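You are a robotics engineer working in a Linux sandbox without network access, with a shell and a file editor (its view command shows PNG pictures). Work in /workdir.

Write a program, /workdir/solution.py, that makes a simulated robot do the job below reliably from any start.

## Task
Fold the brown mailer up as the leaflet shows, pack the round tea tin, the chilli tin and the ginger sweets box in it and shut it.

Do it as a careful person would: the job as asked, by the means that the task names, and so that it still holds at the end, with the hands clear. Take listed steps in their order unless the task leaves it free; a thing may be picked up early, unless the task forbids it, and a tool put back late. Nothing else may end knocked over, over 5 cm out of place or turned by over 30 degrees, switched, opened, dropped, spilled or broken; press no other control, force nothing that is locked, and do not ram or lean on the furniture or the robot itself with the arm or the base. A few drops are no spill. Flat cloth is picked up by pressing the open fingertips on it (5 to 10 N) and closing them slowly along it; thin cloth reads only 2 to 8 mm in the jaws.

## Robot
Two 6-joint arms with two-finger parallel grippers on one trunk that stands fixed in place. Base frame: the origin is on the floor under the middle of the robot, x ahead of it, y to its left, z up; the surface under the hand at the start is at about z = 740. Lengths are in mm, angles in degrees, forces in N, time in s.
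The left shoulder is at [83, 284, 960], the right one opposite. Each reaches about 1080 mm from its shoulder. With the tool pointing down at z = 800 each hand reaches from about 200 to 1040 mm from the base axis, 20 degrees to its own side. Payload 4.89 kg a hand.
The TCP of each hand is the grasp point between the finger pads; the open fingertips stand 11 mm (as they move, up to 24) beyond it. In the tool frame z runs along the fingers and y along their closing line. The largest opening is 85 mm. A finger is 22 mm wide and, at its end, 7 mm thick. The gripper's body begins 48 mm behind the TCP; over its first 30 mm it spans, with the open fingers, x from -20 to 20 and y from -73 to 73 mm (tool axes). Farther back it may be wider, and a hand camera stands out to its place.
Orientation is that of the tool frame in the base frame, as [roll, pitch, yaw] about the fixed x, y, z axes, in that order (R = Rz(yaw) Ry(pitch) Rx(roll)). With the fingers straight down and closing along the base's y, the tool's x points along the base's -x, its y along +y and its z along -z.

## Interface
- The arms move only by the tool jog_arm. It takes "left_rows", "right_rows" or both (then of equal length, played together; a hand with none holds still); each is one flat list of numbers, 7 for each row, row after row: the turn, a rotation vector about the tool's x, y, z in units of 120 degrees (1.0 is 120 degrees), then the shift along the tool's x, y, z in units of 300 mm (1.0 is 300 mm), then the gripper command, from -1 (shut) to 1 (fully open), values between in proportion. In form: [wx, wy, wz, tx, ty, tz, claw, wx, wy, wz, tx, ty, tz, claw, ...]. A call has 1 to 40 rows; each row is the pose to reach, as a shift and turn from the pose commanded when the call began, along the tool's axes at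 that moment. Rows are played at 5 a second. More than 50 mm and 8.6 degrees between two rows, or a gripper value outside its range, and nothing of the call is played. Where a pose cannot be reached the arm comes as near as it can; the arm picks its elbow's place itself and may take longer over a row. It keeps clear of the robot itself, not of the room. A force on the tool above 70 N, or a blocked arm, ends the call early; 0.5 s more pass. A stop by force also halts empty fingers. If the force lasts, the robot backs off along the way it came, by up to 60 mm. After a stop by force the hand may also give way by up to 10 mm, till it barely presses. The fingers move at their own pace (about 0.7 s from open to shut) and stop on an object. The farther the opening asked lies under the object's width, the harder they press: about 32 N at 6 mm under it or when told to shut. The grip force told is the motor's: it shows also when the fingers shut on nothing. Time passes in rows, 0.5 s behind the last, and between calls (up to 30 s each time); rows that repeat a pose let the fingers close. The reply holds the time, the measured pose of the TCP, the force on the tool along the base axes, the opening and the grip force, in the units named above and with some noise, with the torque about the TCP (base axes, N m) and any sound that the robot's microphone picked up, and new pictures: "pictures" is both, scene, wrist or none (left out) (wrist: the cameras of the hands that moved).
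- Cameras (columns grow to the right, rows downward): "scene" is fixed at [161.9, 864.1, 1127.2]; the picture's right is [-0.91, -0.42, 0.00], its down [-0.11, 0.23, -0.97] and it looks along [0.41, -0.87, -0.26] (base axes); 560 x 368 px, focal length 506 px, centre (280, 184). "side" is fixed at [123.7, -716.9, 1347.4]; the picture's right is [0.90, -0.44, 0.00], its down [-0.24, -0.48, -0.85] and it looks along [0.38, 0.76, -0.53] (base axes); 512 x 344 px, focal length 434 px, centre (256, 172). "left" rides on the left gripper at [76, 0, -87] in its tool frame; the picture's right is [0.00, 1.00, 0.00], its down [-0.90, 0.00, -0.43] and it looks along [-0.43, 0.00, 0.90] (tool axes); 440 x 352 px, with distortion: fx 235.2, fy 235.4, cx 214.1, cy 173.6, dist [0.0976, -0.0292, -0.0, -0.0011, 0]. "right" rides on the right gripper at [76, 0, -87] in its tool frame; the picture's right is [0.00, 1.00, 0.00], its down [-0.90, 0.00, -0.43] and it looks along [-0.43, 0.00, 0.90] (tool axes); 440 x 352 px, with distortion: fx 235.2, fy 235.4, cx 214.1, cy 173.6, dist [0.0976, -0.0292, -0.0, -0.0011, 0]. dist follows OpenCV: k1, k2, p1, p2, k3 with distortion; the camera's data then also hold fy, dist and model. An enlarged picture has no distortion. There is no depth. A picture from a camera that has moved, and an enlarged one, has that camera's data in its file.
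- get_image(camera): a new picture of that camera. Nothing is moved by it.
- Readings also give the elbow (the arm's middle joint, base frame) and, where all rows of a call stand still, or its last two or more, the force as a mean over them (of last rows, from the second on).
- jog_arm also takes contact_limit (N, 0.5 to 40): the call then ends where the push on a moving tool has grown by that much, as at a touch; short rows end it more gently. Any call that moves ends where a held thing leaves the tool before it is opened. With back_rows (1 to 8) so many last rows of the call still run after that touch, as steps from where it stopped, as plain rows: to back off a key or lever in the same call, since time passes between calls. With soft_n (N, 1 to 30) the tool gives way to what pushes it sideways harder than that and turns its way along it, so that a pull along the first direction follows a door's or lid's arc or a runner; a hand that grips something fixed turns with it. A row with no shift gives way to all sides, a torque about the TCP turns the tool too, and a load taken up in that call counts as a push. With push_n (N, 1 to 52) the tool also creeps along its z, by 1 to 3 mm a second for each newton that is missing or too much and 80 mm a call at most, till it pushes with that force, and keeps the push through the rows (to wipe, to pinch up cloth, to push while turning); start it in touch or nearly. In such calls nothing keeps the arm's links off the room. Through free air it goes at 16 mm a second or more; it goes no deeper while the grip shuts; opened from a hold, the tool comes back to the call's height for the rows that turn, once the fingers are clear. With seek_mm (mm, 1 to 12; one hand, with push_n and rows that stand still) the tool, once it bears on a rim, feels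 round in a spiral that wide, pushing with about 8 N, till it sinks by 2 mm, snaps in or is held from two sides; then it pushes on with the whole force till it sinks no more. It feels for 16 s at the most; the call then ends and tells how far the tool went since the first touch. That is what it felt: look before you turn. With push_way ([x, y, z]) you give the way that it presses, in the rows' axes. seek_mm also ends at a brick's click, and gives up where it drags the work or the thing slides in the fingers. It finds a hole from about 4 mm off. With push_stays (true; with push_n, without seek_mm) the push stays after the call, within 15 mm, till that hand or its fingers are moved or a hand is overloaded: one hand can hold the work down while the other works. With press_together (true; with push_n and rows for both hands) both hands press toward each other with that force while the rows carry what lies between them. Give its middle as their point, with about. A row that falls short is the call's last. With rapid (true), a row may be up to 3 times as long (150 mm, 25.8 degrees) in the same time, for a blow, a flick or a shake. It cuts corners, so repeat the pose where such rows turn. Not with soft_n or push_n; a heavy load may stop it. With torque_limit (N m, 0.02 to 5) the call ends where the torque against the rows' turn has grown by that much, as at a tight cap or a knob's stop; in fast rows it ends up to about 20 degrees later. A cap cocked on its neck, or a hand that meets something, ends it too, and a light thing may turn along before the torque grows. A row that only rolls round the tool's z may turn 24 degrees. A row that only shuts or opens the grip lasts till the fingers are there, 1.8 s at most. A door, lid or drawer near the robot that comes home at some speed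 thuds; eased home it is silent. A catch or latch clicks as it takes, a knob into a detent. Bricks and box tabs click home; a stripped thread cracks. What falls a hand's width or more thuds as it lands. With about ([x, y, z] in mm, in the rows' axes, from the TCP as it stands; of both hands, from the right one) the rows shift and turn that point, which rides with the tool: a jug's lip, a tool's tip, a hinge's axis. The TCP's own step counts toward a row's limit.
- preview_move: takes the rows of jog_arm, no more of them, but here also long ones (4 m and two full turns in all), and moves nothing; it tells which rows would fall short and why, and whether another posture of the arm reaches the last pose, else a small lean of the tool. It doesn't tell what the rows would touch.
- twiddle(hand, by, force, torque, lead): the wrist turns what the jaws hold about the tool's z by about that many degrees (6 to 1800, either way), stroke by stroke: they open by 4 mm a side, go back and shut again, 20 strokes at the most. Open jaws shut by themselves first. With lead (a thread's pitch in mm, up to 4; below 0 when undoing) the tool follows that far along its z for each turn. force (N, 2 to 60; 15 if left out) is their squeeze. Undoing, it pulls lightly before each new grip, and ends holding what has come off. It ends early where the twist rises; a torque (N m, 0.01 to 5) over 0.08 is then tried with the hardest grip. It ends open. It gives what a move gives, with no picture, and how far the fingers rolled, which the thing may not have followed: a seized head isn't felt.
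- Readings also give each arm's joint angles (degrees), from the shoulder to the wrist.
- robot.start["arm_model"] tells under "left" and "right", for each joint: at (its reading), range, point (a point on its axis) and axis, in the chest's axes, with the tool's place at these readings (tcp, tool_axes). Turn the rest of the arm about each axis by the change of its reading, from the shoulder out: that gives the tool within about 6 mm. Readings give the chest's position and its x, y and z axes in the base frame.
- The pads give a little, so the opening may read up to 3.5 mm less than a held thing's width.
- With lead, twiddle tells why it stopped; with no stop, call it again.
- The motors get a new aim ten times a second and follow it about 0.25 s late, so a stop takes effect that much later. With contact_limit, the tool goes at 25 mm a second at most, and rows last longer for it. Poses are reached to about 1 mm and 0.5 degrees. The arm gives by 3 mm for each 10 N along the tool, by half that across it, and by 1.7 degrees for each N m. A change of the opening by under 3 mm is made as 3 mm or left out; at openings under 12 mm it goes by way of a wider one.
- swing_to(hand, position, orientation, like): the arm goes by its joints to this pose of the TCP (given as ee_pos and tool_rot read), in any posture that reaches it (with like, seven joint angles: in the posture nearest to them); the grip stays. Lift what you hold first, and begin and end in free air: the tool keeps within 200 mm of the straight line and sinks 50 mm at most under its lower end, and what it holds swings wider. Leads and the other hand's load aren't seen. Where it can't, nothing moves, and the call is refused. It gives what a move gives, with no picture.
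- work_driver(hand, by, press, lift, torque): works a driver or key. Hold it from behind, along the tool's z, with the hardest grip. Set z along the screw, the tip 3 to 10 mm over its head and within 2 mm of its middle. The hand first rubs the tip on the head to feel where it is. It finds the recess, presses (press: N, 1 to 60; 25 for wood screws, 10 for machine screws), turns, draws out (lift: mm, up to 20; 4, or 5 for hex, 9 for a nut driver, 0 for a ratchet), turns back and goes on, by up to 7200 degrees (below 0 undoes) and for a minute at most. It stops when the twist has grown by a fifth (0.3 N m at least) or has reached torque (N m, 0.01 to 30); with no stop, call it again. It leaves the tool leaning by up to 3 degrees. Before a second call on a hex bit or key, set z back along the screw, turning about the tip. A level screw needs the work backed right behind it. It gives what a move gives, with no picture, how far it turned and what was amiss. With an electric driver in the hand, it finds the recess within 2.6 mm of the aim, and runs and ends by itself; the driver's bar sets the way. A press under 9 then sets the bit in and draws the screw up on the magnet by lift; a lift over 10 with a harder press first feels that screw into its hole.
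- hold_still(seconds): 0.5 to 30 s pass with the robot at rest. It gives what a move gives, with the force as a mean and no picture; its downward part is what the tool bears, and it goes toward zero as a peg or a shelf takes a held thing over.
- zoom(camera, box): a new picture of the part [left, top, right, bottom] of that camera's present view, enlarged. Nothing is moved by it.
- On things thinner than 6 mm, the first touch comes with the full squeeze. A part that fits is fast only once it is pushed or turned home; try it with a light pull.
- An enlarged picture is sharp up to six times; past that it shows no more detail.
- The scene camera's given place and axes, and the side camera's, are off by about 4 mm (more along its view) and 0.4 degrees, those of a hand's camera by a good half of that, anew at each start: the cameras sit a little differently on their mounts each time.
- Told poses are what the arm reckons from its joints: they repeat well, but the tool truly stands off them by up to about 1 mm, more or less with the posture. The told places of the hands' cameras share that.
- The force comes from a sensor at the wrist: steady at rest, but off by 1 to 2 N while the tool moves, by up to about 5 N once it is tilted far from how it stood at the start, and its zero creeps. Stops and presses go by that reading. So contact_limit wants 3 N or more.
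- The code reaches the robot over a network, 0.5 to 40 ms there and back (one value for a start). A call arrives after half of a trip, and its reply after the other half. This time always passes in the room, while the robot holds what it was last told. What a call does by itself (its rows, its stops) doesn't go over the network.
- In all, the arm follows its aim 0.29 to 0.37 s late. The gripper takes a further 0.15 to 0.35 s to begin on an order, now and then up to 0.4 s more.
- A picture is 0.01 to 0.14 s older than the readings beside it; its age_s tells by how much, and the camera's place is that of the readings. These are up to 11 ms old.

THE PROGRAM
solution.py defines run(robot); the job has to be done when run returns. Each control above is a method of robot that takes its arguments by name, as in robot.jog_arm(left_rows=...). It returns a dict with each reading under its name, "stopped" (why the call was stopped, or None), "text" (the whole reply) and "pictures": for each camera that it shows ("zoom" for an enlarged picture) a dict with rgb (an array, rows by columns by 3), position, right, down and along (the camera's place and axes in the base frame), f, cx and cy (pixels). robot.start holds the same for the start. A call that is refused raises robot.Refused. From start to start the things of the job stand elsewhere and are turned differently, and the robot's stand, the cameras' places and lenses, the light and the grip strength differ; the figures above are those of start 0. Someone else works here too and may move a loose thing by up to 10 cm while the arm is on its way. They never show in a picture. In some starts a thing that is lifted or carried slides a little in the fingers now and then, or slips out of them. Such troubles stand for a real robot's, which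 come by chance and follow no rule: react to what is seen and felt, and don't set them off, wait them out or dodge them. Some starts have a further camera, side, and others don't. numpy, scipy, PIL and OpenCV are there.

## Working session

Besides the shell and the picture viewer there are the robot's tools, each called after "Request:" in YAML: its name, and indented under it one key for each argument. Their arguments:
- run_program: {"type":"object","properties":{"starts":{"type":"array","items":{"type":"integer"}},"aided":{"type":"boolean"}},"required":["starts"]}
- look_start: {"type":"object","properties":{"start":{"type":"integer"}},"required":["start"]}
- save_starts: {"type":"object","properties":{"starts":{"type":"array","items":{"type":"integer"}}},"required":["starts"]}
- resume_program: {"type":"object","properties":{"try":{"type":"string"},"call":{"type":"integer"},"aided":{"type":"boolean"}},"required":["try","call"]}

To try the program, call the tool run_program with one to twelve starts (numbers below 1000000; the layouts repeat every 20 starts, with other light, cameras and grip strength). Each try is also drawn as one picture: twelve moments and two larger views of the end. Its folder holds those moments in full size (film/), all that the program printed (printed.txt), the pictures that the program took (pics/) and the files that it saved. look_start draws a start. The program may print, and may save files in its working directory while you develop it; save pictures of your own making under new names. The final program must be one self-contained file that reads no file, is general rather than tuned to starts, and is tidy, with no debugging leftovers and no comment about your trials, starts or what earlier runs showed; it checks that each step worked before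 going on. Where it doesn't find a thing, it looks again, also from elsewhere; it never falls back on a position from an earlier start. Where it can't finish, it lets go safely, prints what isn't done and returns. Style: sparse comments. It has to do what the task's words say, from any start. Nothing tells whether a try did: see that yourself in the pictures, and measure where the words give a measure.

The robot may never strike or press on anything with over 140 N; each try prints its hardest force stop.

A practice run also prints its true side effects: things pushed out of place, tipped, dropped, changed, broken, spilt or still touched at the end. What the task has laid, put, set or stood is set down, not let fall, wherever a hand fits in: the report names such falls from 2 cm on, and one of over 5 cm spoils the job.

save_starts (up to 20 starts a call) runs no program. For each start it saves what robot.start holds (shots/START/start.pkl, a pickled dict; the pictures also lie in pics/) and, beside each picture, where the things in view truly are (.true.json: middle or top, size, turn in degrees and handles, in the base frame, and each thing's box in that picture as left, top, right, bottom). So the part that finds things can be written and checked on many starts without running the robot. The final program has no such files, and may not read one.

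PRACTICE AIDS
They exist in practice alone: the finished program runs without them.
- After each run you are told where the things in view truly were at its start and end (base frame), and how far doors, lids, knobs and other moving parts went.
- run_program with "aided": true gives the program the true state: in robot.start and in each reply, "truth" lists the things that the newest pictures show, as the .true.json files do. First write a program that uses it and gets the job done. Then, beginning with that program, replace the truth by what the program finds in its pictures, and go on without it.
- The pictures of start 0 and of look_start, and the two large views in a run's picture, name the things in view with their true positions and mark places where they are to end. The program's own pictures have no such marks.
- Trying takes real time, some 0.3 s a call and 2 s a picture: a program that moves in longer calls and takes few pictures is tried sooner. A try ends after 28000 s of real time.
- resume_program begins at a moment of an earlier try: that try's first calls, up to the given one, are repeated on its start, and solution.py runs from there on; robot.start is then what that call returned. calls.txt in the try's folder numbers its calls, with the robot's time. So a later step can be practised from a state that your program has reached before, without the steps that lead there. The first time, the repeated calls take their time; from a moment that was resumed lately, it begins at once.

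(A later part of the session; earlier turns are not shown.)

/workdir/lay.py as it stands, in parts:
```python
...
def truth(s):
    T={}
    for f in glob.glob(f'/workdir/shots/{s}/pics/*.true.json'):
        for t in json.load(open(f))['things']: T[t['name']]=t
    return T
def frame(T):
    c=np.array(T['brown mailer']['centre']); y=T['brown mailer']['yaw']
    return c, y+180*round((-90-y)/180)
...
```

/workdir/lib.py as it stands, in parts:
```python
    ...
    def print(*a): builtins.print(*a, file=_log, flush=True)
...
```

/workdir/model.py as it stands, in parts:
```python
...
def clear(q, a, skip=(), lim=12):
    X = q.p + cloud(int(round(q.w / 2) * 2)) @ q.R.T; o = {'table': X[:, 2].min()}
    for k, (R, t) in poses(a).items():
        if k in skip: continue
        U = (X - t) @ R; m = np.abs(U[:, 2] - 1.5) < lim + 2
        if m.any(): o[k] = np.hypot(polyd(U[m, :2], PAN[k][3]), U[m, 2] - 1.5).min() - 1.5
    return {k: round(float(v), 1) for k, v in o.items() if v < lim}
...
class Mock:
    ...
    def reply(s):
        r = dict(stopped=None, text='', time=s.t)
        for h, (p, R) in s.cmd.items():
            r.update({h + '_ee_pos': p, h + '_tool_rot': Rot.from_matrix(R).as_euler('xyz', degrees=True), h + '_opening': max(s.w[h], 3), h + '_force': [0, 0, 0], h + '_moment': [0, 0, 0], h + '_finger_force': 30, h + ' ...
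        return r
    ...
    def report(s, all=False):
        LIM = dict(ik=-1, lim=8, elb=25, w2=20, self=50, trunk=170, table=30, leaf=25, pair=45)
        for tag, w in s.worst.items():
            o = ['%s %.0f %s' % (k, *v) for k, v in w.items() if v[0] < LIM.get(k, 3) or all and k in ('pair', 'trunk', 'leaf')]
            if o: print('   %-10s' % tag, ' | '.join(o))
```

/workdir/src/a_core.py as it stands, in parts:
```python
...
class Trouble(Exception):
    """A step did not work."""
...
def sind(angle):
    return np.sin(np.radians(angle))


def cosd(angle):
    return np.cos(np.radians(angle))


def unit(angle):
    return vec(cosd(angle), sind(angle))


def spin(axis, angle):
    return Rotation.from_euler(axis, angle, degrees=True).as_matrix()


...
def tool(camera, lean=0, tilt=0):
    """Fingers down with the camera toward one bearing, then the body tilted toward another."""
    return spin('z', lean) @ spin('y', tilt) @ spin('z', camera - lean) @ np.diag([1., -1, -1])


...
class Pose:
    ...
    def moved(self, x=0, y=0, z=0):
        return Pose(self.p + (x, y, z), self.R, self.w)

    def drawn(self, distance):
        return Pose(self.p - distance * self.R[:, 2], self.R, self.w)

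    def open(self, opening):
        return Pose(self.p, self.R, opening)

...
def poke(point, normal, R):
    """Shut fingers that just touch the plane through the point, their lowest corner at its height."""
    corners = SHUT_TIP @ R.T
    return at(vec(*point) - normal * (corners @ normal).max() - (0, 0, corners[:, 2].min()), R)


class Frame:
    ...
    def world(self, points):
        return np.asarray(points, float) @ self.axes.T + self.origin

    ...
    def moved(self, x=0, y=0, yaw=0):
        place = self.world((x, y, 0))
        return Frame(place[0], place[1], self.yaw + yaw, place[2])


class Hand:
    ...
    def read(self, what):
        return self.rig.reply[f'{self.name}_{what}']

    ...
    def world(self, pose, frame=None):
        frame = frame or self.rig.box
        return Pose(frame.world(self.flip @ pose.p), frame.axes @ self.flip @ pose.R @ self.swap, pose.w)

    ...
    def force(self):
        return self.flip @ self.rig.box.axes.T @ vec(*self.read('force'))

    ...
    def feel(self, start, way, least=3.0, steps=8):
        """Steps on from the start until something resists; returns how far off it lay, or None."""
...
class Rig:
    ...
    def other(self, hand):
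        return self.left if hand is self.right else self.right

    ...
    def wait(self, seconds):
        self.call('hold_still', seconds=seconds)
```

```bash
cd /workdir && cat > src/c_fold.py <<'E'


DOWN = vec(0, 0, -1)
REST = at((230, -10, 190), tool(OWN, OWN, 15))


def press(hand, x, y, lean, opening=0, depth=8):
    def spot(z):
        return at((x, y, z), tool(OWN, OWN, lean), opening, x=11)

    hand.go([spot(110), spot(14)])
    hand.go(spot(-depth), step=5)


def leave(hand):
    pose = hand.now()
    pose = pose.open(pose.w + 8 if pose.w else 0)
    hand.go([pose.moved(z=20), pose.moved(z=115), REST])


def front_grip(base, wall, opening=0, load=0, hinge=55):
    """Fingers on the front wall, with the base swung up about the back crease and the wall about its own."""
    y, z = (108 - load) * unit(base) + 34 * unit(base + wall)
    return at((35, hinge - y, 1.5 + z), tool(OWN, BACK, base + wall - 90), opening)


def raise_base(hand, pin):
    """Pins the back wall, pries the rest of the blank up by its front edge and takes that edge in the fingers."""
    def pinning(z):
        return at((-15, 95, z), tool(315, 45, 44), y=-6.5)

    def finger(y, z, opening=50):
        return at((35, y, z), tool(OWN, FRONT, 6), opening, y=opening / 2)

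    def arc(angle, slack=0):
        y, z = (166.7 - np.interp(angle, [0, 8, 25, 50, 80], [2, 3, 4, 6, 13]) + slack) * unit(angle)
        return finger(crease - y, floor + z)

    pin.go([pinning(120), pinning(14)])
    pin.go(pinning(-8), step=5)
    hand.go([finger(-96, 120), finger(-96, 12)])
    floor = hand.feel(finger(-96, 7), DOWN)
    if floor is None:
        raise Trouble('the blank was not felt')
    floor = 4 - floor
    hand.go([finger(-96, 8), finger(-120, 8)])
    edge = hand.feel(finger(-119, floor), vec(0, 1, 0), least=3.5)
    if edge is None:
        raise Trouble('the front edge was not felt')
    crease = edge - 119 + 166.7
    hand.go([arc(a) for a in range(0, 76, 3)], step=15)
    hand.go([arc(a, np.interp(a, [25, 35, 70], [25, 8, 0])) for a in range(69, 20, -6)])
    hand.rig.box = hand.rig.box.moved(y=crease - 54)
    hand.go([finger(54 - 166.7 * cosd(a), 166.7 * sind(a) - np.interp(a, [26, 45], [10, 24]), np.interp(a, [45, 70], [50, 25]))
             for a in range(26, 73, 4)] + [front_grip(70, 20, 20)] + [front_grip(70, 20)] * 4)
    if hand.read('opening') < 1.5:
        raise Trouble('the front wall is not in the fingers')
    hand.go([front_grip(a, f, load=load) for a, f, load in ((76, 16, 1.5), (82, 12, 3), (88, 9, 4.5), (92, 8, 4.5))])
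    pin.go([pinning(20), pinning(40).moved(40, 30), pinning(150).moved(160, 30), REST.moved(z=30)])


def lay_base(hand):
    """Creases the back wall well past square, then lays the base down, which stands up the front wall."""
    hand.go([front_grip(a, np.interp(a, [92, 130], [8, -8]), load=np.interp(a, [92, 140], [4.5, 3]))
             for a in [*range(96, 136, 5), 136, 136, 136]])
    hand.go([front_grip(a, np.interp(a, [110, 130], [3, -8]), load=np.interp(a, [90, 110, 140], [-4, 0, 3]))
             for a in range(130, 74, -6)])
    hand.go([front_grip(a, np.interp(a, [0, 70], [90, 5]), load=np.interp(a, [0, 20, 55, 70], [0, 1, 1, -2]))
             for a in range(70, -1, -5)] + [front_grip(0, 90, hinge=54)] * 2)


def slide_to(hand, frame):
    grip = hand.now()
    hand.rig.box = frame
    hand.go([grip.moved(z=1), grip, grip], step=15, turn=4)


def wall_poke(end, angle, radius=50, tilt=5):
    """Shut fingers against the outside of the back (end = 1) or front (end = -1) wall."""
    R, normal = tool(OWN, 90 * end, tilt), vec(0, -end * sind(angle), cosd(angle))
    point = vec(-30, end * (54 + radius * cosd(angle)), 1.5 + radius * sind(angle))
    return at(point - normal * (1.5 + (SHUT_TIP @ R.T @ normal).max()), R)


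def set_walls(hand, holder):
    """Overbends the back and front walls so that they stay upright."""
    def back(angle, radius=50):
        return wall_poke(1, angle, radius, np.interp(angle, [95, 140], [38, 8]))

    def above(y, z=260):
        return at((-30, y, z), tool(OWN))

    press(holder, 172, 0, 25, opening=72, depth=10)
    grip = hand.now().open(30)
    hand.go([grip] * 3 + [grip.moved(0, -15, 70)])
    hand.go([above(-20), above(200, 250), wall_poke(1, 48, 205, 10), wall_poke(1, 62, 200, 20), wall_poke(1, 76, 200, 30),
             back(90, 200), back(92, 125), back(95)] + [back(a) for a in [*range(100, 150, 8), 150, 150]])
    hand.rig.wait(30)
    hand.go([back(a) for a in range(142, 90, -8)] + [back(85).moved(y=15), back(85, 150).moved(y=25), above(120)])
    hand.go([above(-40), above(-125, 100), above(-125, 18)] + [wall_poke(-1, a).moved(0, -6, -10) for a in (45, 55)]
            + [wall_poke(-1, a) for a in [*range(70, 151, 8), 152, 152]])
    hand.rig.wait(30)
    hand.go([wall_poke(-1, a) for a in range(142, 68, -8)] + [wall_poke(-1, 70).moved(z=50)])
    leave(holder)


def ear_poke(end, angle):
    out, normal = vec(cosd(angle), -end * sind(angle), 0), vec(-sind(angle), -end * cosd(angle), 0)
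    if end > 0:
        forward, outward = np.interp(angle, [10, 100], [0, 19]), np.interp(angle, [50, 150], [45, 14])
    else:
        forward, outward = np.interp(angle, [0, 40, 90, 140], [12, 10, 0, -5]), np.interp(angle, [0, 30, 80], [8, 14, 22])
    point = vec(85, end * 55, 7 + 4 * max(0, sind(angle))) + np.interp(angle, [30, 60], [38, 33]) * out - 1.5 * normal
    return poke(point, normal, spin('x', forward) @ spin('y', outward) @ tool(FRONT))


def fold_ear(hand, end):
    start, last = ear_poke(end, -20).moved(y=22 * end), ear_poke(end, 70)
    way = [start.moved(60, -90, 90), start.moved(60, 0, 60)] if end > 0 else [start.moved(z=75)]
    hand.go(way + [start] + [ear_poke(end, a) for a in [*range(-15, 155, 10), 155, 155]])
    hand.rig.wait(15)
    hand.go([ear_poke(end, a) for a in range(143, 70, -12)] + [last, last.moved(50, 0, 75)])


def square_walls(hand):
    def back(y):
        return poke((70, y, 30), vec(0, -1, 0), spin('x', -22) @ spin('y', 45) @ tool(FRONT))

    def front(y):
        return poke((65, -y, 40), vec(0, 1, 0), spin('y', 8) @ tool(FRONT))

    behind, before = back(82), front(105)
    way = [behind.moved(110, 0, 50), behind.moved(40, 0, 8), behind]
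    hand.go([behind.moved(110, -60, 80)] + way + [back(y) for y in (72, 64, 59, 56, 54.5, 54.5, 54.5, 60, 72)] + way[::-1])
    hand.go([before.moved(70, 0, 60), before.moved(z=40), before]
            + [front(y) for y in (80, 70, 62, 57, 54.5, 54.5, 54.5, 60, 75)] + [front(80).moved(z=50)])


def pry_side(hand):
    """Bends the inner wall up by its edge, far enough for a finger to get under it afterwards."""
    def finger(x, z):
        return at((x, 0, z), tool(FRONT, OWN, 5), 40, y=-20)

    def arc(angle, load):
        return finger(*(vec(crease, floor) + 6.7 * unit(max(angle / 2, angle - 16)) + (57 - load) * unit(angle)))

    hand.go([finger(221, 90), finger(221, 10)])
    floor = hand.feel(finger(221, 3), DOWN)
    if floor is None:
        raise Trouble('the table was not felt')
    floor, free = 3 - floor, hand.free_force
    edge = hand.feel(finger(217, floor), vec(-1, 0, 0), least=3.5)
    if edge is None:
        raise Trouble('the side edge was not felt')
    crease, load, last = 217 - edge - 63.7, 2.0, 0
    for angle in (8, 22, 40, 58, 78):
        hand.go([arc(a, load) for a in [*np.linspace(last, angle, 5), angle, angle]], step=10)
        push = (hand.force() - free)[::2] @ unit(angle)
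        load, last = load + np.clip((4.5 - push) / 3.5, -1, 1), angle
    hand.go([arc(a, np.interp(a, [30, 45, 78], [-20, -6, load])) for a in range(70, 25, -8)])


def roll_pose(outer, inner, radius, opening=None):
    """One finger on the inner wall; with no opening given, the other leans on the upright outer wall."""
    touch = (vec(88, 1.5) + 59.3 * unit(outer) + 6.7 * unit(outer + np.clip(inner - outer - 20, 20, 88))
             + radius * unit(inner) + 1.5 * unit(inner - 90))
    normal, pad, lean = unit(inner + 90), touch, 42
    for _ in range(4):
        if opening is None:
            span = pad - (89, min(50, pad[1]))
            lean, width = np.degrees(np.arctan2(span[1], -span[0])), np.hypot(*span)
        else:
            width = np.clip((pad[1] - 16) / sind(lean), 0, opening)
        across, up = unit(180 - lean), unit(90 - lean)
        corners = np.array([0 * across, 6.5 * across, 13 * across + 6.5 * up])
        if inner > 180 - lean - 1e-9:
            pad = touch - corners[np.argmax(corners @ normal)]
        else:
            pad = touch - normal * (corners @ normal).max() - 3 * across
    return at((pad[0], -4, pad[1]), tool(FRONT, OWN, lean), width, y=width / 2)


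def rolled(inner):
    return roll_pose(90, inner, np.interp(inner, [150, 190, 218, 246], [16, 21, 30, 50]))


def roll_side(hand):
    """Stands the outer wall up against the ears and rolls the inner wall over them."""
    def rising(outer):
        return roll_pose(outer, outer + np.interp(outer, [40, 88], [54, 58]), np.interp(outer, [40, 88], [18, 16]), 36)

    start = rising(0).moved(62)
    hand.go([hand.now().moved(30, 0, 10), start.moved(z=30), start, start.moved(-30), start.moved(-50)]
            + [rising(a) for a in range(0, 89, 4)] + [rolled(150)])
    hand.go([rolled(a) for a in [*range(154, 247, 4), 246, 246]], turn=4)


def astride(opening, z, x=84.6):
    return at((x, -4, z), tool(FRONT), opening)


def click_side(hand):
    """Pinches the double wall low down, then eases off so that the tabs drop into their slots."""
    hand.go([astride(18, 14.5, 80), astride(10, 15, 83)] + [astride(0, 15.5)] * 4)
    hand.go([astride(0, 15.5, 87)] * 2 + [astride(13, 15, 88)] * 4)
    hand.go([astride(13, 9, 88)] * 2, step=2)
    hand.go([astride(30, 11)] * 4 + [astride(30, 75)])


def seat_side(hand):
    hand.go([astride(0, 75)] * 4 + [astride(0, 67)])
    hand.go([astride(0, 53)] * 3, step=4)
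E
cat > src/e_shut.py <<'E'


def clamp(hand):
    grip = at((84.6, -22, 40), spin('x', 15) @ tool(FRONT), 34)
    hand.go([grip.drawn(90).moved(30), grip.drawn(45), grip]
            + [at((84.6, -22, 40), grip.R, w) for w in (20, 12, 0, 0, 0, 0)])
    if not 6 < hand.read('opening') < 14:
        raise Trouble(f'the {hand.name} wall is not in the fingers')


def unclamp(hand):
    grip = hand.now().open(30)
    hand.go([grip] * 4 + [grip.drawn(50), grip.drawn(80).moved(40), REST])


def wing_poke(angle):
    out, normal = vec(cosd(angle), -sind(angle), 0), vec(-sind(angle), -cosd(angle), 0)
    R = spin('x', np.interp(angle, [0, 90, 160], [-12, 8, 25])) @ spin('y', np.interp(angle, [0, 90], [45, 30])) @ tool(FRONT)
    return poke(vec(77, 54.5, 73) + 35 * out - 1.5 * normal, normal, R)


def fold_wing(hand):
    start, last = wing_poke(-20).moved(y=10), wing_poke(70)
    hand.go([start.moved(60, -80, 50), start.moved(60, 0, 20), start] + [wing_poke(a) for a in [*range(-15, 166, 10), 165]])
    hand.rig.wait(10)
    hand.go([wing_poke(a) for a in range(153, 70, -12)] + [last, last.moved(60, -30, 40), REST])


def along(angle):
    """The direction that is tipped forward from the vertical by the angle."""
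    return vec(0, -sind(angle), cosd(angle))


def on_lid(angle, distance=104.3):
    return vec(0, 55, 60.5) + distance * along(angle)


def fold_flap(hand):
    def grip(bend, opening=0, radius=24):
        lid = -bend / 8.5
        point = on_lid(lid) + (10, 0, 0) + radius * along(lid + bend)
        return at(point, spin('x', lid + bend) @ tool(OWN, OWN, 15), opening)

    hand.go([grip(0, 40, 85).moved(60, -70), grip(0, 40, 85), grip(0, 40)] + [grip(0)] * 5)
    if hand.read('opening') < 1.5:
        raise Trouble('the flap is not in the fingers')
    hand.go([grip(a) for a in [*range(6, 85, 6), 85, 85, *range(79, 49, -6)]] + [grip(48, 30)] * 4 + [grip(48, 30, 75)])


def bear_on_wall(hand):
    """Holds the tray down with one finger on the wall's top, out of the lid's way."""
    def spot(z):
        return at((86, 20, z), tool(FRONT, OWN, 35), 16, y=8)

    hand.go([spot(120).moved(40), spot(68).moved(3)])
    hand.go([spot(62)] + [spot(52)] * 3, step=5)


def cage(lid):
    """The rear finger on the lid, the front one bending the flap in."""
    flap = lid + np.interp(lid, [0, 22, 42, 54, 70], [46, 70, 100, 115, 113])
    lean = np.interp(lid, [25, 54, 70], [0, 6, 14])
    pad = on_lid(lid) + 30 * along(flap) + 1.5 * along(flap - 90)
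    normal, across = along(lid - 90), along(lean - 90)
    width = np.clip(((on_lid(lid) - pad) @ normal + 1.5) / (across @ normal), 40, 80)
    return at(pad + across * width / 2, spin('x', lean) @ tool(OWN), width)


def tuck_lid(hand):
    def pushing(lid):
        point = on_lid(lid, lid - 20) + 1.5 * along(lid - 90)
        return at(point, spin('x', np.interp(lid, [70, 80], [14, 0])) @ tool(OWN), 80, y=-40)

    hand.go([cage(0).moved(0, -40, 40), cage(0).moved(z=40), cage(0)])
    hand.go([cage(a) for a in range(2, 71, 2)], step=10)
    hand.go([pushing(a) for a in [70, 70, 70, *range(72, 91, 2), 90]], step=10)
    hand.go([pushing(90).moved(z=-3.5)] * 3, step=3)
    hand.rig.wait(20)
    hand.go([pushing(90).moved(z=10), pushing(90).moved(z=110)], step=15)
E
cat > mock2.py <<'E'
import sys, glob
for f in sorted(glob.glob('/workdir/src/*.py')): exec(open(f).read())
import model, lay
from model import Mock
Hand.feel = lambda s, start, way, **k: (s.go([start]), setattr(s, 'free_force', s.force()), 4. if way[2] else 6. if way[1] else 3.)[2]
Hand.read = lambda s, w: max(3, s.rig.reply[s.name + '_opening']) if w == 'opening' else s.rig.reply[s.name + '_' + w]
def begin(start, frame, leaf):
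    m = Mock(start, leaf=leaf, every=3); rig = Rig(m); rig.box = frame
    m.tag = 'home'; rig.left.go(REST.moved(z=100)); rig.right.go(REST.moved(z=100)); m.worst = {}
    return m, rig
def foot(T):
    L = T.get('mailer leaflet')
    if not L: return 760
    return L['centre'][0] - 97 - 210 * abs(sind(L['yaw'] + 90))
E
cat > t1.py <<'E'
exec(open('mock2.py').read())
for s in map(int, sys.argv[2:]):
    T = lay.truth(s); c, yaw = lay.frame(T)
    m, rig = begin(s, Frame(c[0], c[1], yaw), foot(T)); h = getattr(rig, sys.argv[1]); o = rig.other(h)
    print(s, c[:2], yaw, 'foot %.0f' % foot(T))
    m.tag = 'raise'; raise_base(h, o); m.tag = 'lay'; lay_base(h); m.report()
E
(python3 t1.py left 0 1 2 3 4 5 6 7 8 9 10 11 12 13 14 15 16 17 18 19 > /tmp/l.txt &  python3 t1.py right 0 1 2 3 4 5 6 7 8 9 10 11 12 13 14 15 16 17 18 19 > /tmp/r.txt; wait); cat /tmp/l.txt; echo; cat /tmp/r.txt
```

```text
0 [ 385. -142.] -62.0 foot 654
   raise      trunk 161 l | pair 16 w2b/upper
1 [ 326. -143.] -96.0 foot 654
   raise      trunk 110 l | pair 35 hand/hand
   lay        trunk 156 l
2 [420. -97.] -105.0 foot 742
   raise      pair 35 hand/hand
   lay        elb 21 l
3 [ 439. -174.] -116.0 foot 737
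   raise      pair 35 hand/hand
   lay        ik -65 l | lim -102 l2 | elb -100 l | table -70 l
4 [ 317. -120.] -84.0 foot 627
   raise      trunk 97 l | pair 35 hand/hand
   lay        trunk 141 l
5 [ 312. -111.] -99.0 foot 666
   raise      self 38 r:sh2/hand | trunk 102 l | pair 35 hand/hand
   lay        trunk 144 l
6 [ 445. -132.] -83.0 foot 750
   raise      pair 35 hand/hand
7 [ 452. -156.] -106.0 foot 769
   raise      pair 35 hand/hand
   lay        ik -44 l | lim -103 l2 | elb -101 l | table -73 l
8 [ 316. -231.] -103.0 foot 641
   raise      self 25 r:sh2/hand | trunk 83 r | pair 35 hand/hand
   lay        lim 7 l2 | elb 9 l | pair 27 w2/upper
9 [ 324. -206.] -78.0 foot 643
   raise      trunk 133 l | pair 4 w2b/upper
   lay        pair 42 hand/sh2
10 [ 319. -157.] -82.0 foot 642
   raise      trunk 108 l | pair 35 hand/hand
   lay        trunk 149 l
11 [ 483. -194.] -64.0 foot 781
   raise      pair 6 w2b/upper
12 [ 403. -298.] -102.0 foot 760
   raise      pair 32 w2b/upper
   lay        ik -74 l | lim -0 l2 | elb 2 l
13 [ 376. -200.] -89.0 foot 734
   raise      trunk 168 l | pair 35 hand/hand
14 [ 385. -303.] -76.0 foot 672
   raise      pair -30 w2b/upper
15 [ 317. -225.] -82.0 foot 603
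   raise      trunk 135 l | pair -3 w2b/upper
   lay        pair 30 hand/sh2
16 [ 359. -289.] -71.0 foot 631
   raise      trunk 151 l | pair -39 w2b/upper
   lay        pair 31 hand/sh2
17 [ 456. -196.] -85.0 foot 774
   raise      pair 35 hand/hand
   lay        lim 1 l2 | elb 3 l
18 [ 460. -147.] -88.0 foot 749
   raise      pair 35 hand/hand
   lay        elb 20 l
19 [ 339. -267.] -75.0 foot 592
   raise      trunk 144 l | pair -38 w2b/upper
   lay        pair 18 hand/sh2

0 [ 385. -142.] -62.0 foot 654
   raise      pair 35 hand/hand
1 [ 326. -143.] -96.0 foot 654
   raise      lim 7 r2 | pair 35 hand/hand
2 [420. -97.] -105.0 foot 742
   raise      pair 35 hand/hand
3 [ 439. -174.] -116.0 foot 737
   raise      pair 35 hand/hand
4 [ 317. -120.] -84.0 foot 627
   raise      lim 6 r2 | self 48 r:upper/w2 | pair 35 hand/hand
5 [ 312. -111.] -99.0 foot 666
   raise      pair 35 hand/hand
6 [ 445. -132.] -83.0 foot 750
   raise      pair 35 hand/hand
7 [ 452. -156.] -106.0 foot 769
   raise      pair 35 hand/hand
8 [ 316. -231.] -103.0 foot 641
   raise      lim -5 r2 | self -23 r:upper/w2 | trunk 88 r | pair 35 hand/hand
   lay        lim 4 r2 | self 34 r:upper/w2
9 [ 324. -206.] -78.0 foot 643
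   raise      lim -6 r2 | self -31 r:upper/w2 | pair 35 hand/hand
   lay        lim 7 r2
10 [ 319. -157.] -82.0 foot 642
   raise      lim 1 r2 | self 13 r:upper/w2 | pair 35 hand/hand
11 [ 483. -194.] -64.0 foot 781
   raise      pair 35 hand/hand
12 [ 403. -298.] -102.0 foot 760
   raise      lim -1 r2 | self 1 r:sh2/w2 | pair 35 hand/hand
13 [ 376. -200.] -89.0 foot 734
   raise      lim 3 r2 | self 26 r:upper/w2 | pair 35 hand/hand
14 [ 385. -303.] -76.0 foot 672
   raise      lim -5 r2 | self -24 r:upper/w2 | pair 35 hand/hand
15 [ 317. -225.] -82.0 foot 603
   raise      lim -9 r2 | self -50 r:upper/w2 | pair 35 hand/hand
   lay        lim 4 r2 | self 35 r:upper/w2
16 [ 359. -289.] -71.0 foot 631
   raise      lim -8 r2 | self -46 r:upper/w2 | trunk 156 l | pair 35 hand/hand
   lay        lim 6 r2 | self 47 r:upper/w2
17 [ 456. -196.] -85.0 foot 774
   raise      pair 35 hand/hand
18 [ 460. -147.] -88.0 foot 749
   raise      pair 35 hand/hand
19 [ 339. -267.] -75.0 foot 592
   raise      lim -10 r2 | self -62 r:upper/w2 | trunk 163 l | pair 35 hand/hand
   lay        lim 4 r2 | self 35 r:upper/w2
```

```bash
cd /workdir && python3 - <<'E'
s=open('src/c_fold.py').read()
s=s.replace("return at((35, hinge - y","return at((GRIP_X, hinge - y").replace("return at((35, y, z), tool(OWN, FRONT, 6)","return at((GRIP_X, y, z), tool(OWN, FRONT, 6)").replace("at((-15, 95, z)","at((20 - GRIP_X, 95, z)")
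s=s.replace("REST = at(","GRIP_X = -28\nREST = at(")
open('src/c_fold.py','w').write(s)
E
cat > t1.py <<'E'
exec(open('mock2.py').read())
for a in sys.argv[1:]:
    x,y,yaw=map(float,a.split(','))
    m, rig = begin(18, Frame(x,y,yaw), x+300); h = rig.right; o = rig.other(h)
    p=rig.box.world((GRIP_X,-120,0)); m.tag = 'all'; raise_base(h, o); lay_base(h); w=m.worst['all']
    print(a,'rad %.0f'%np.hypot(p[0]-60,p[1]+420),' | '.join('%s %.0f %s'%(k,*w[k]) for k in ('ik','lim','elb','self','trunk','pair','leaf','table')))
E
(python3 t1.py 315,-160,-90 315,-140,-90 315,-120,-90 315,-100,-90 315,-140,-72 315,-120,-72 315,-140,-105 315,-170,-105 > /tmp/l.txt &  python3 t1.py 360,-180,-90 360,-150,-90 400,-200,-90 400,-160,-90 456,-196,-85 483,-194,-64 439,-174,-116 420,-97,-105 385,-142,-62 > /tmp/r.txt; wait); cat /tmp/l.txt /tmp/r.txt; python3 -c "
import pickle,numpy as np
d=pickle.load(open('/workdir/shots/0/start.pkl','rb')); print(np.round(d['arm_model']['right']['point']), d['arm_model']['right']['range'])"
```

```text
315,-160,-90 rad 318 ik -0 r | lim 11 r2 | elb 93 r | self 77 r:upper/w2 | trunk 184 r | pair 35 hand/hand | leaf 78 r | table 105 l
315,-140,-90 rad 336 ik -0 l | lim 14 r2 | elb 91 r | self 85 r:fore/hand | trunk 173 r | pair 35 hand/hand | leaf 78 r | table 105 l
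315,-120,-90 rad 355 ik -0 l | lim 17 r2 | elb 89 r | self 84 r:fore/hand | trunk 161 r | pair 35 hand/hand | leaf 78 r | table 105 l
315,-100,-90 rad 373 ik -0 l | lim 19 r2 | elb 87 r | self 83 r:fore/hand | trunk 150 r | pair 35 hand/hand | leaf 78 r | table 105 l
315,-140,-72 rad 300 ik -0 l | lim 8 r2 | elb 84 r | self 58 r:upper/w2 | trunk 188 l | pair 35 hand/hand | leaf 100 r | table 105 l
315,-120,-72 rad 318 ik -0 r | lim 11 r2 | elb 82 r | self 76 r:upper/w2 | trunk 183 r | pair 35 hand/hand | leaf 100 r | table 105 l
315,-140,-105 rad 368 ik -0 r | lim 19 r2 | elb 86 l | self 31 r:sh2/hand | trunk 161 r | pair 35 hand/hand | leaf 62 l | table 105 l
315,-170,-105 rad 341 ik -0 r | lim 14 r2 | elb 82 l | self 21 r:sh2/hand | trunk 149 r | pair 35 hand/hand | leaf 62 l | table 105 l
360,-180,-90 rad 323 ik -0 l | lim 11 r2 | elb 86 r | self 81 r:upper/w2 | trunk 214 r | pair 35 hand/hand | leaf 78 r | table 105 l
360,-150,-90 rad 348 ik -0 r | lim 15 r2 | elb 84 r | self 87 r:fore/hand | trunk 199 r | pair 35 hand/hand | leaf 78 r | table 105 l
400,-200,-90 rad 332 ik -0 r | lim 13 r2 | elb 80 r | self 89 r:upper/w2 | trunk 240 r | pair 35 hand/hand | leaf 78 r | table 105 l
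400,-160,-90 rad 362 ik -0 r | lim 18 r2 | elb 77 r | self 89 r:fore/hand | trunk 222 r | pair 35 hand/hand | leaf 78 r | table 105 l
456,-196,-85 rad 365 ik -0 r | lim 18 r2 | elb 66 r | self 101 r:fore/hand | trunk 274 r | pair 35 hand/hand | leaf 81 r | table 105 l
483,-194,-64 rad 362 ik -0 r | lim 18 r2 | elb 56 r | self 109 r:fore/hand | trunk 245 l | pair 35 hand/hand | leaf 118 r | table 105 l
439,-174,-116 rad 430 ik -0 r | lim 27 r2 | elb 35 l | self 79 r:fore/hand | trunk 248 r | pair 35 hand/hand | leaf 40 l | table 105 l
420,-97,-105 rad 457 ik -0 l | lim 30 r2 | elb 71 l | self 79 r:fore/hand | trunk 208 r | pair 35 hand/hand | leaf 62 l | table 105 l
385,-142,-62 rad 321 ik -0 r | lim 11 r2 | elb 70 r | self 79 r:upper/w2 | trunk 196 l | pair 35 hand/hand | leaf 123 r | table 105 l
[[  60. -420.    0.]
 [  26. -286.    0.]
 [  26. -286.    0.]
 [ 107. -401.  422.]
 [ 471. -309.  310.]
 [ 440. -186.  310.]
 [ 537. -162.  210.]] [[-170.0, 170.0], [-95.0, 112.0], [0.0, 0.0], [2.0, 164.0], [-66.0, 273.0], [-170.0, 170.0], [-175.0, 175.0]]
```

```bash
cd /workdir && cat > t2.py <<'E'
exec(open('mock2.py').read())
for a in sys.argv[1:]:
    x,y,yaw,gap=map(float,a.split(','))
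    m, rig = begin(18, Frame(x,y,yaw), x+gap); R, L = rig.right, rig.left
    L.go(REST); R.go(front_grip(0,90,hinge=54)); m.worst={}
    def T(t): m.tag=t
    T('walls'); set_walls(R, L)
    T('Lears'); press(R,50,-9,22); fold_ear(L,1); fold_ear(L,-1); L.go(REST)
    T('Rears'); press(L,50,-9,22); leave(R); fold_ear(R,1); fold_ear(R,-1); T('square'); square_walls(R)
    T('Rside'); pry_side(R); roll_side(R); click_side(R); seat_side(R); leave(L)
    T('Lside'); pry_side(L); roll_side(L); click_side(L); seat_side(L); leave(L); leave(R)
    T('Rwing'); L.go(L.now().open(10)); Hand.read=lambda s,w: 10 if w=='opening' else s.rig.reply[s.name+'_'+w]; clamp(L); fold_wing(R); clamp(R); unclamp(L)
    T('Lwing'); fold_wing(L); T('flap'); fold_flap(L); unclamp(R); T('shut'); bear_on_wall(R); tuck_lid(L); L.go(REST); leave(R)
    print(a,'t %.0f'%m.t); m.report()
E
(python3 t2.py 400,-150,-90,230 430,-150,-90,200 460,-150,-90,170 > /tmp/l.txt &  python3 t2.py 430,-120,-90,200 400,-110,-90,230 475,-140,-90,270 > /tmp/r.txt; wait); cat /tmp/l.txt /tmp/r.txt
```

```text
400,-150,-90,230 t 444
   Lears      trunk 152 l
   Rears      lim -4 r2 | self -21 r:shoulder/w1
   square     lim 7 r2
   Rside      pair 38 hand/hand
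   Lside      pair 30 hand/hand
   Rwing      lim 7 r2 | pair 43 hand/hand
   flap       self 28 l:fore/hand | trunk 146 l | pair 29 hand/w2
   shut       trunk 168 l
430,-150,-90,200 t 444
   Rears      lim -0 r2 | self 7 r:upper/w2
   Rside      pair 38 hand/hand
   Lside      pair 30 hand/hand
   Rwing      pair 43 hand/hand
   flap       self 33 l:fore/hand | pair 29 hand/w2
460,-150,-90,170 t 444
   walls      leaf 17 r
   Rears      lim 4 r2 | self 34 r:upper/w2
   Rside      pair 38 hand/hand
   Lside      pair 30 hand/hand
   Rwing      pair 43 hand/hand
   flap       self 39 l:fore/hand | pair 29 hand/w2
430,-120,-90,200 t 444
   Rears      lim 2 r2 | self 23 r:upper/w2
   Rside      pair 38 hand/hand
   Lside      pair 30 hand/hand
   Rwing      pair 43 hand/hand
   flap       self 36 l:fore/hand | pair 28 hand/w2
400,-110,-90,230 t 444
   Lears      trunk 165 l
   Rears      lim -1 r2 | self 4 r:upper/w2
   Rside      pair 38 hand/hand
   Lside      pair 30 hand/hand
   Rwing      pair 43 hand/hand
   flap       self 31 l:fore/hand | trunk 142 l | pair 28 hand/w2
   shut       trunk 167 l
475,-140,-90,270 t 444
   Rears      lim 7 r2
   Rside      pair 38 hand/hand
   Lside      pair 30 hand/hand
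   Rwing      pair 43 hand/hand
   flap       self 42 l:fore/hand | pair 29 hand/w2
```

```bash
cd /workdir && python3 - <<'E'
s=open('src/c_fold.py').read()
s=s.replace("np.interp(angle, [0, 40, 90, 140], [12, 10, 0, -5]), np.interp(angle, [0, 30, 80], [8, 14, 22])","np.interp(angle, [0, 40, 90, 140], [4, 2, -3, -5]), np.interp(angle, [30, 80], [32, 22])")
s=s.replace("start, last = ear_poke(end, -20).moved(y=22 * end), ear_poke(end, 70)","start, last = ear_poke(end, -15).moved(y=22 if end > 0 else -8), ear_poke(end, 70)")
s=s.replace("[start.moved(60, -90, 90), start.moved(60, 0, 60)]","[start.moved(50, -70, 100), start.moved(60, 0, 60)]")
open('src/c_fold.py','w').write(s)
E
cat > t3.py <<'E'
exec(open('mock2.py').read())
for e in (-15,0,15,30,45,60,90,120,155):
    print(e, model.clear(ear_poke(-1,e),dict(front=88,back=88,Rfe=max(e,0),Rbe=90)))
E
python3 t3.py; (python3 t2.py 413,-125,-82,190 440,-140,-85,190 > /tmp/l.txt &  python3 t2.py 440,-140,-90,190 480,-150,-90,190 > /tmp/r.txt; wait); cat /tmp/l.txt /tmp/r.txt
```

```text
-15 {'table': 7.0, 'Rfe': 6.4}
0 {'table': 7.0, 'Rfe': 0.8, 'Rout': 5.6}
15 {'table': 8.0, 'Rfe': 0.5, 'Rout': 5.9, 'Rtop': 10.8}
30 {'table': 9.0, 'Rfe': 0.4, 'Rout': 6.2, 'Rtop': 11.3}
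45 {'table': 9.8, 'Rfe': 0.3, 'Rout': 6.8}
60 {'table': 10.5, 'Rfe': 0.1, 'Rout': 7.5}
90 {'table': 11.0, 'Rfe': 0.0, 'Rout': 8.0}
120 {'table': 10.5, 'base': 7.5, 'Rfe': -0.1, 'Rbe': 7.4, 'Rout': 7.8}
155 {'table': 8.7, 'base': 5.7, 'front': 8.9, 'Rfe': -0.5, 'Rbe': 10.5}
413,-125,-82,190 t 444
   Rears      lim 7 r2
   Rside      pair 38 hand/hand
   Lside      pair 30 hand/hand
   Rwing      pair 43 hand/hand
   flap       self 14 l:fore/hand | trunk 146 l | pair 30 hand/w2
440,-140,-85,190 t 444
   Rside      pair 38 hand/hand
   Lside      pair 30 hand/hand
   Rwing      pair 43 hand/hand
   flap       self 24 l:fore/hand | pair 30 hand/w2
440,-140,-90,190 t 443
   Rears      lim 5 r2 | self 39 r:upper/w2
   Rside      pair 38 hand/hand
   Lside      pair 30 hand/hand
   Rwing      pair 43 hand/hand
   flap       self 36 l:fore/hand | pair 29 hand/w2
480,-150,-90,190 t 443
   Rside      pair 38 hand/hand
   Lside      pair 30 hand/hand
   Rwing      pair 43 hand/hand
   flap       self 42 l:fore/hand | pair 29 hand/w2
```

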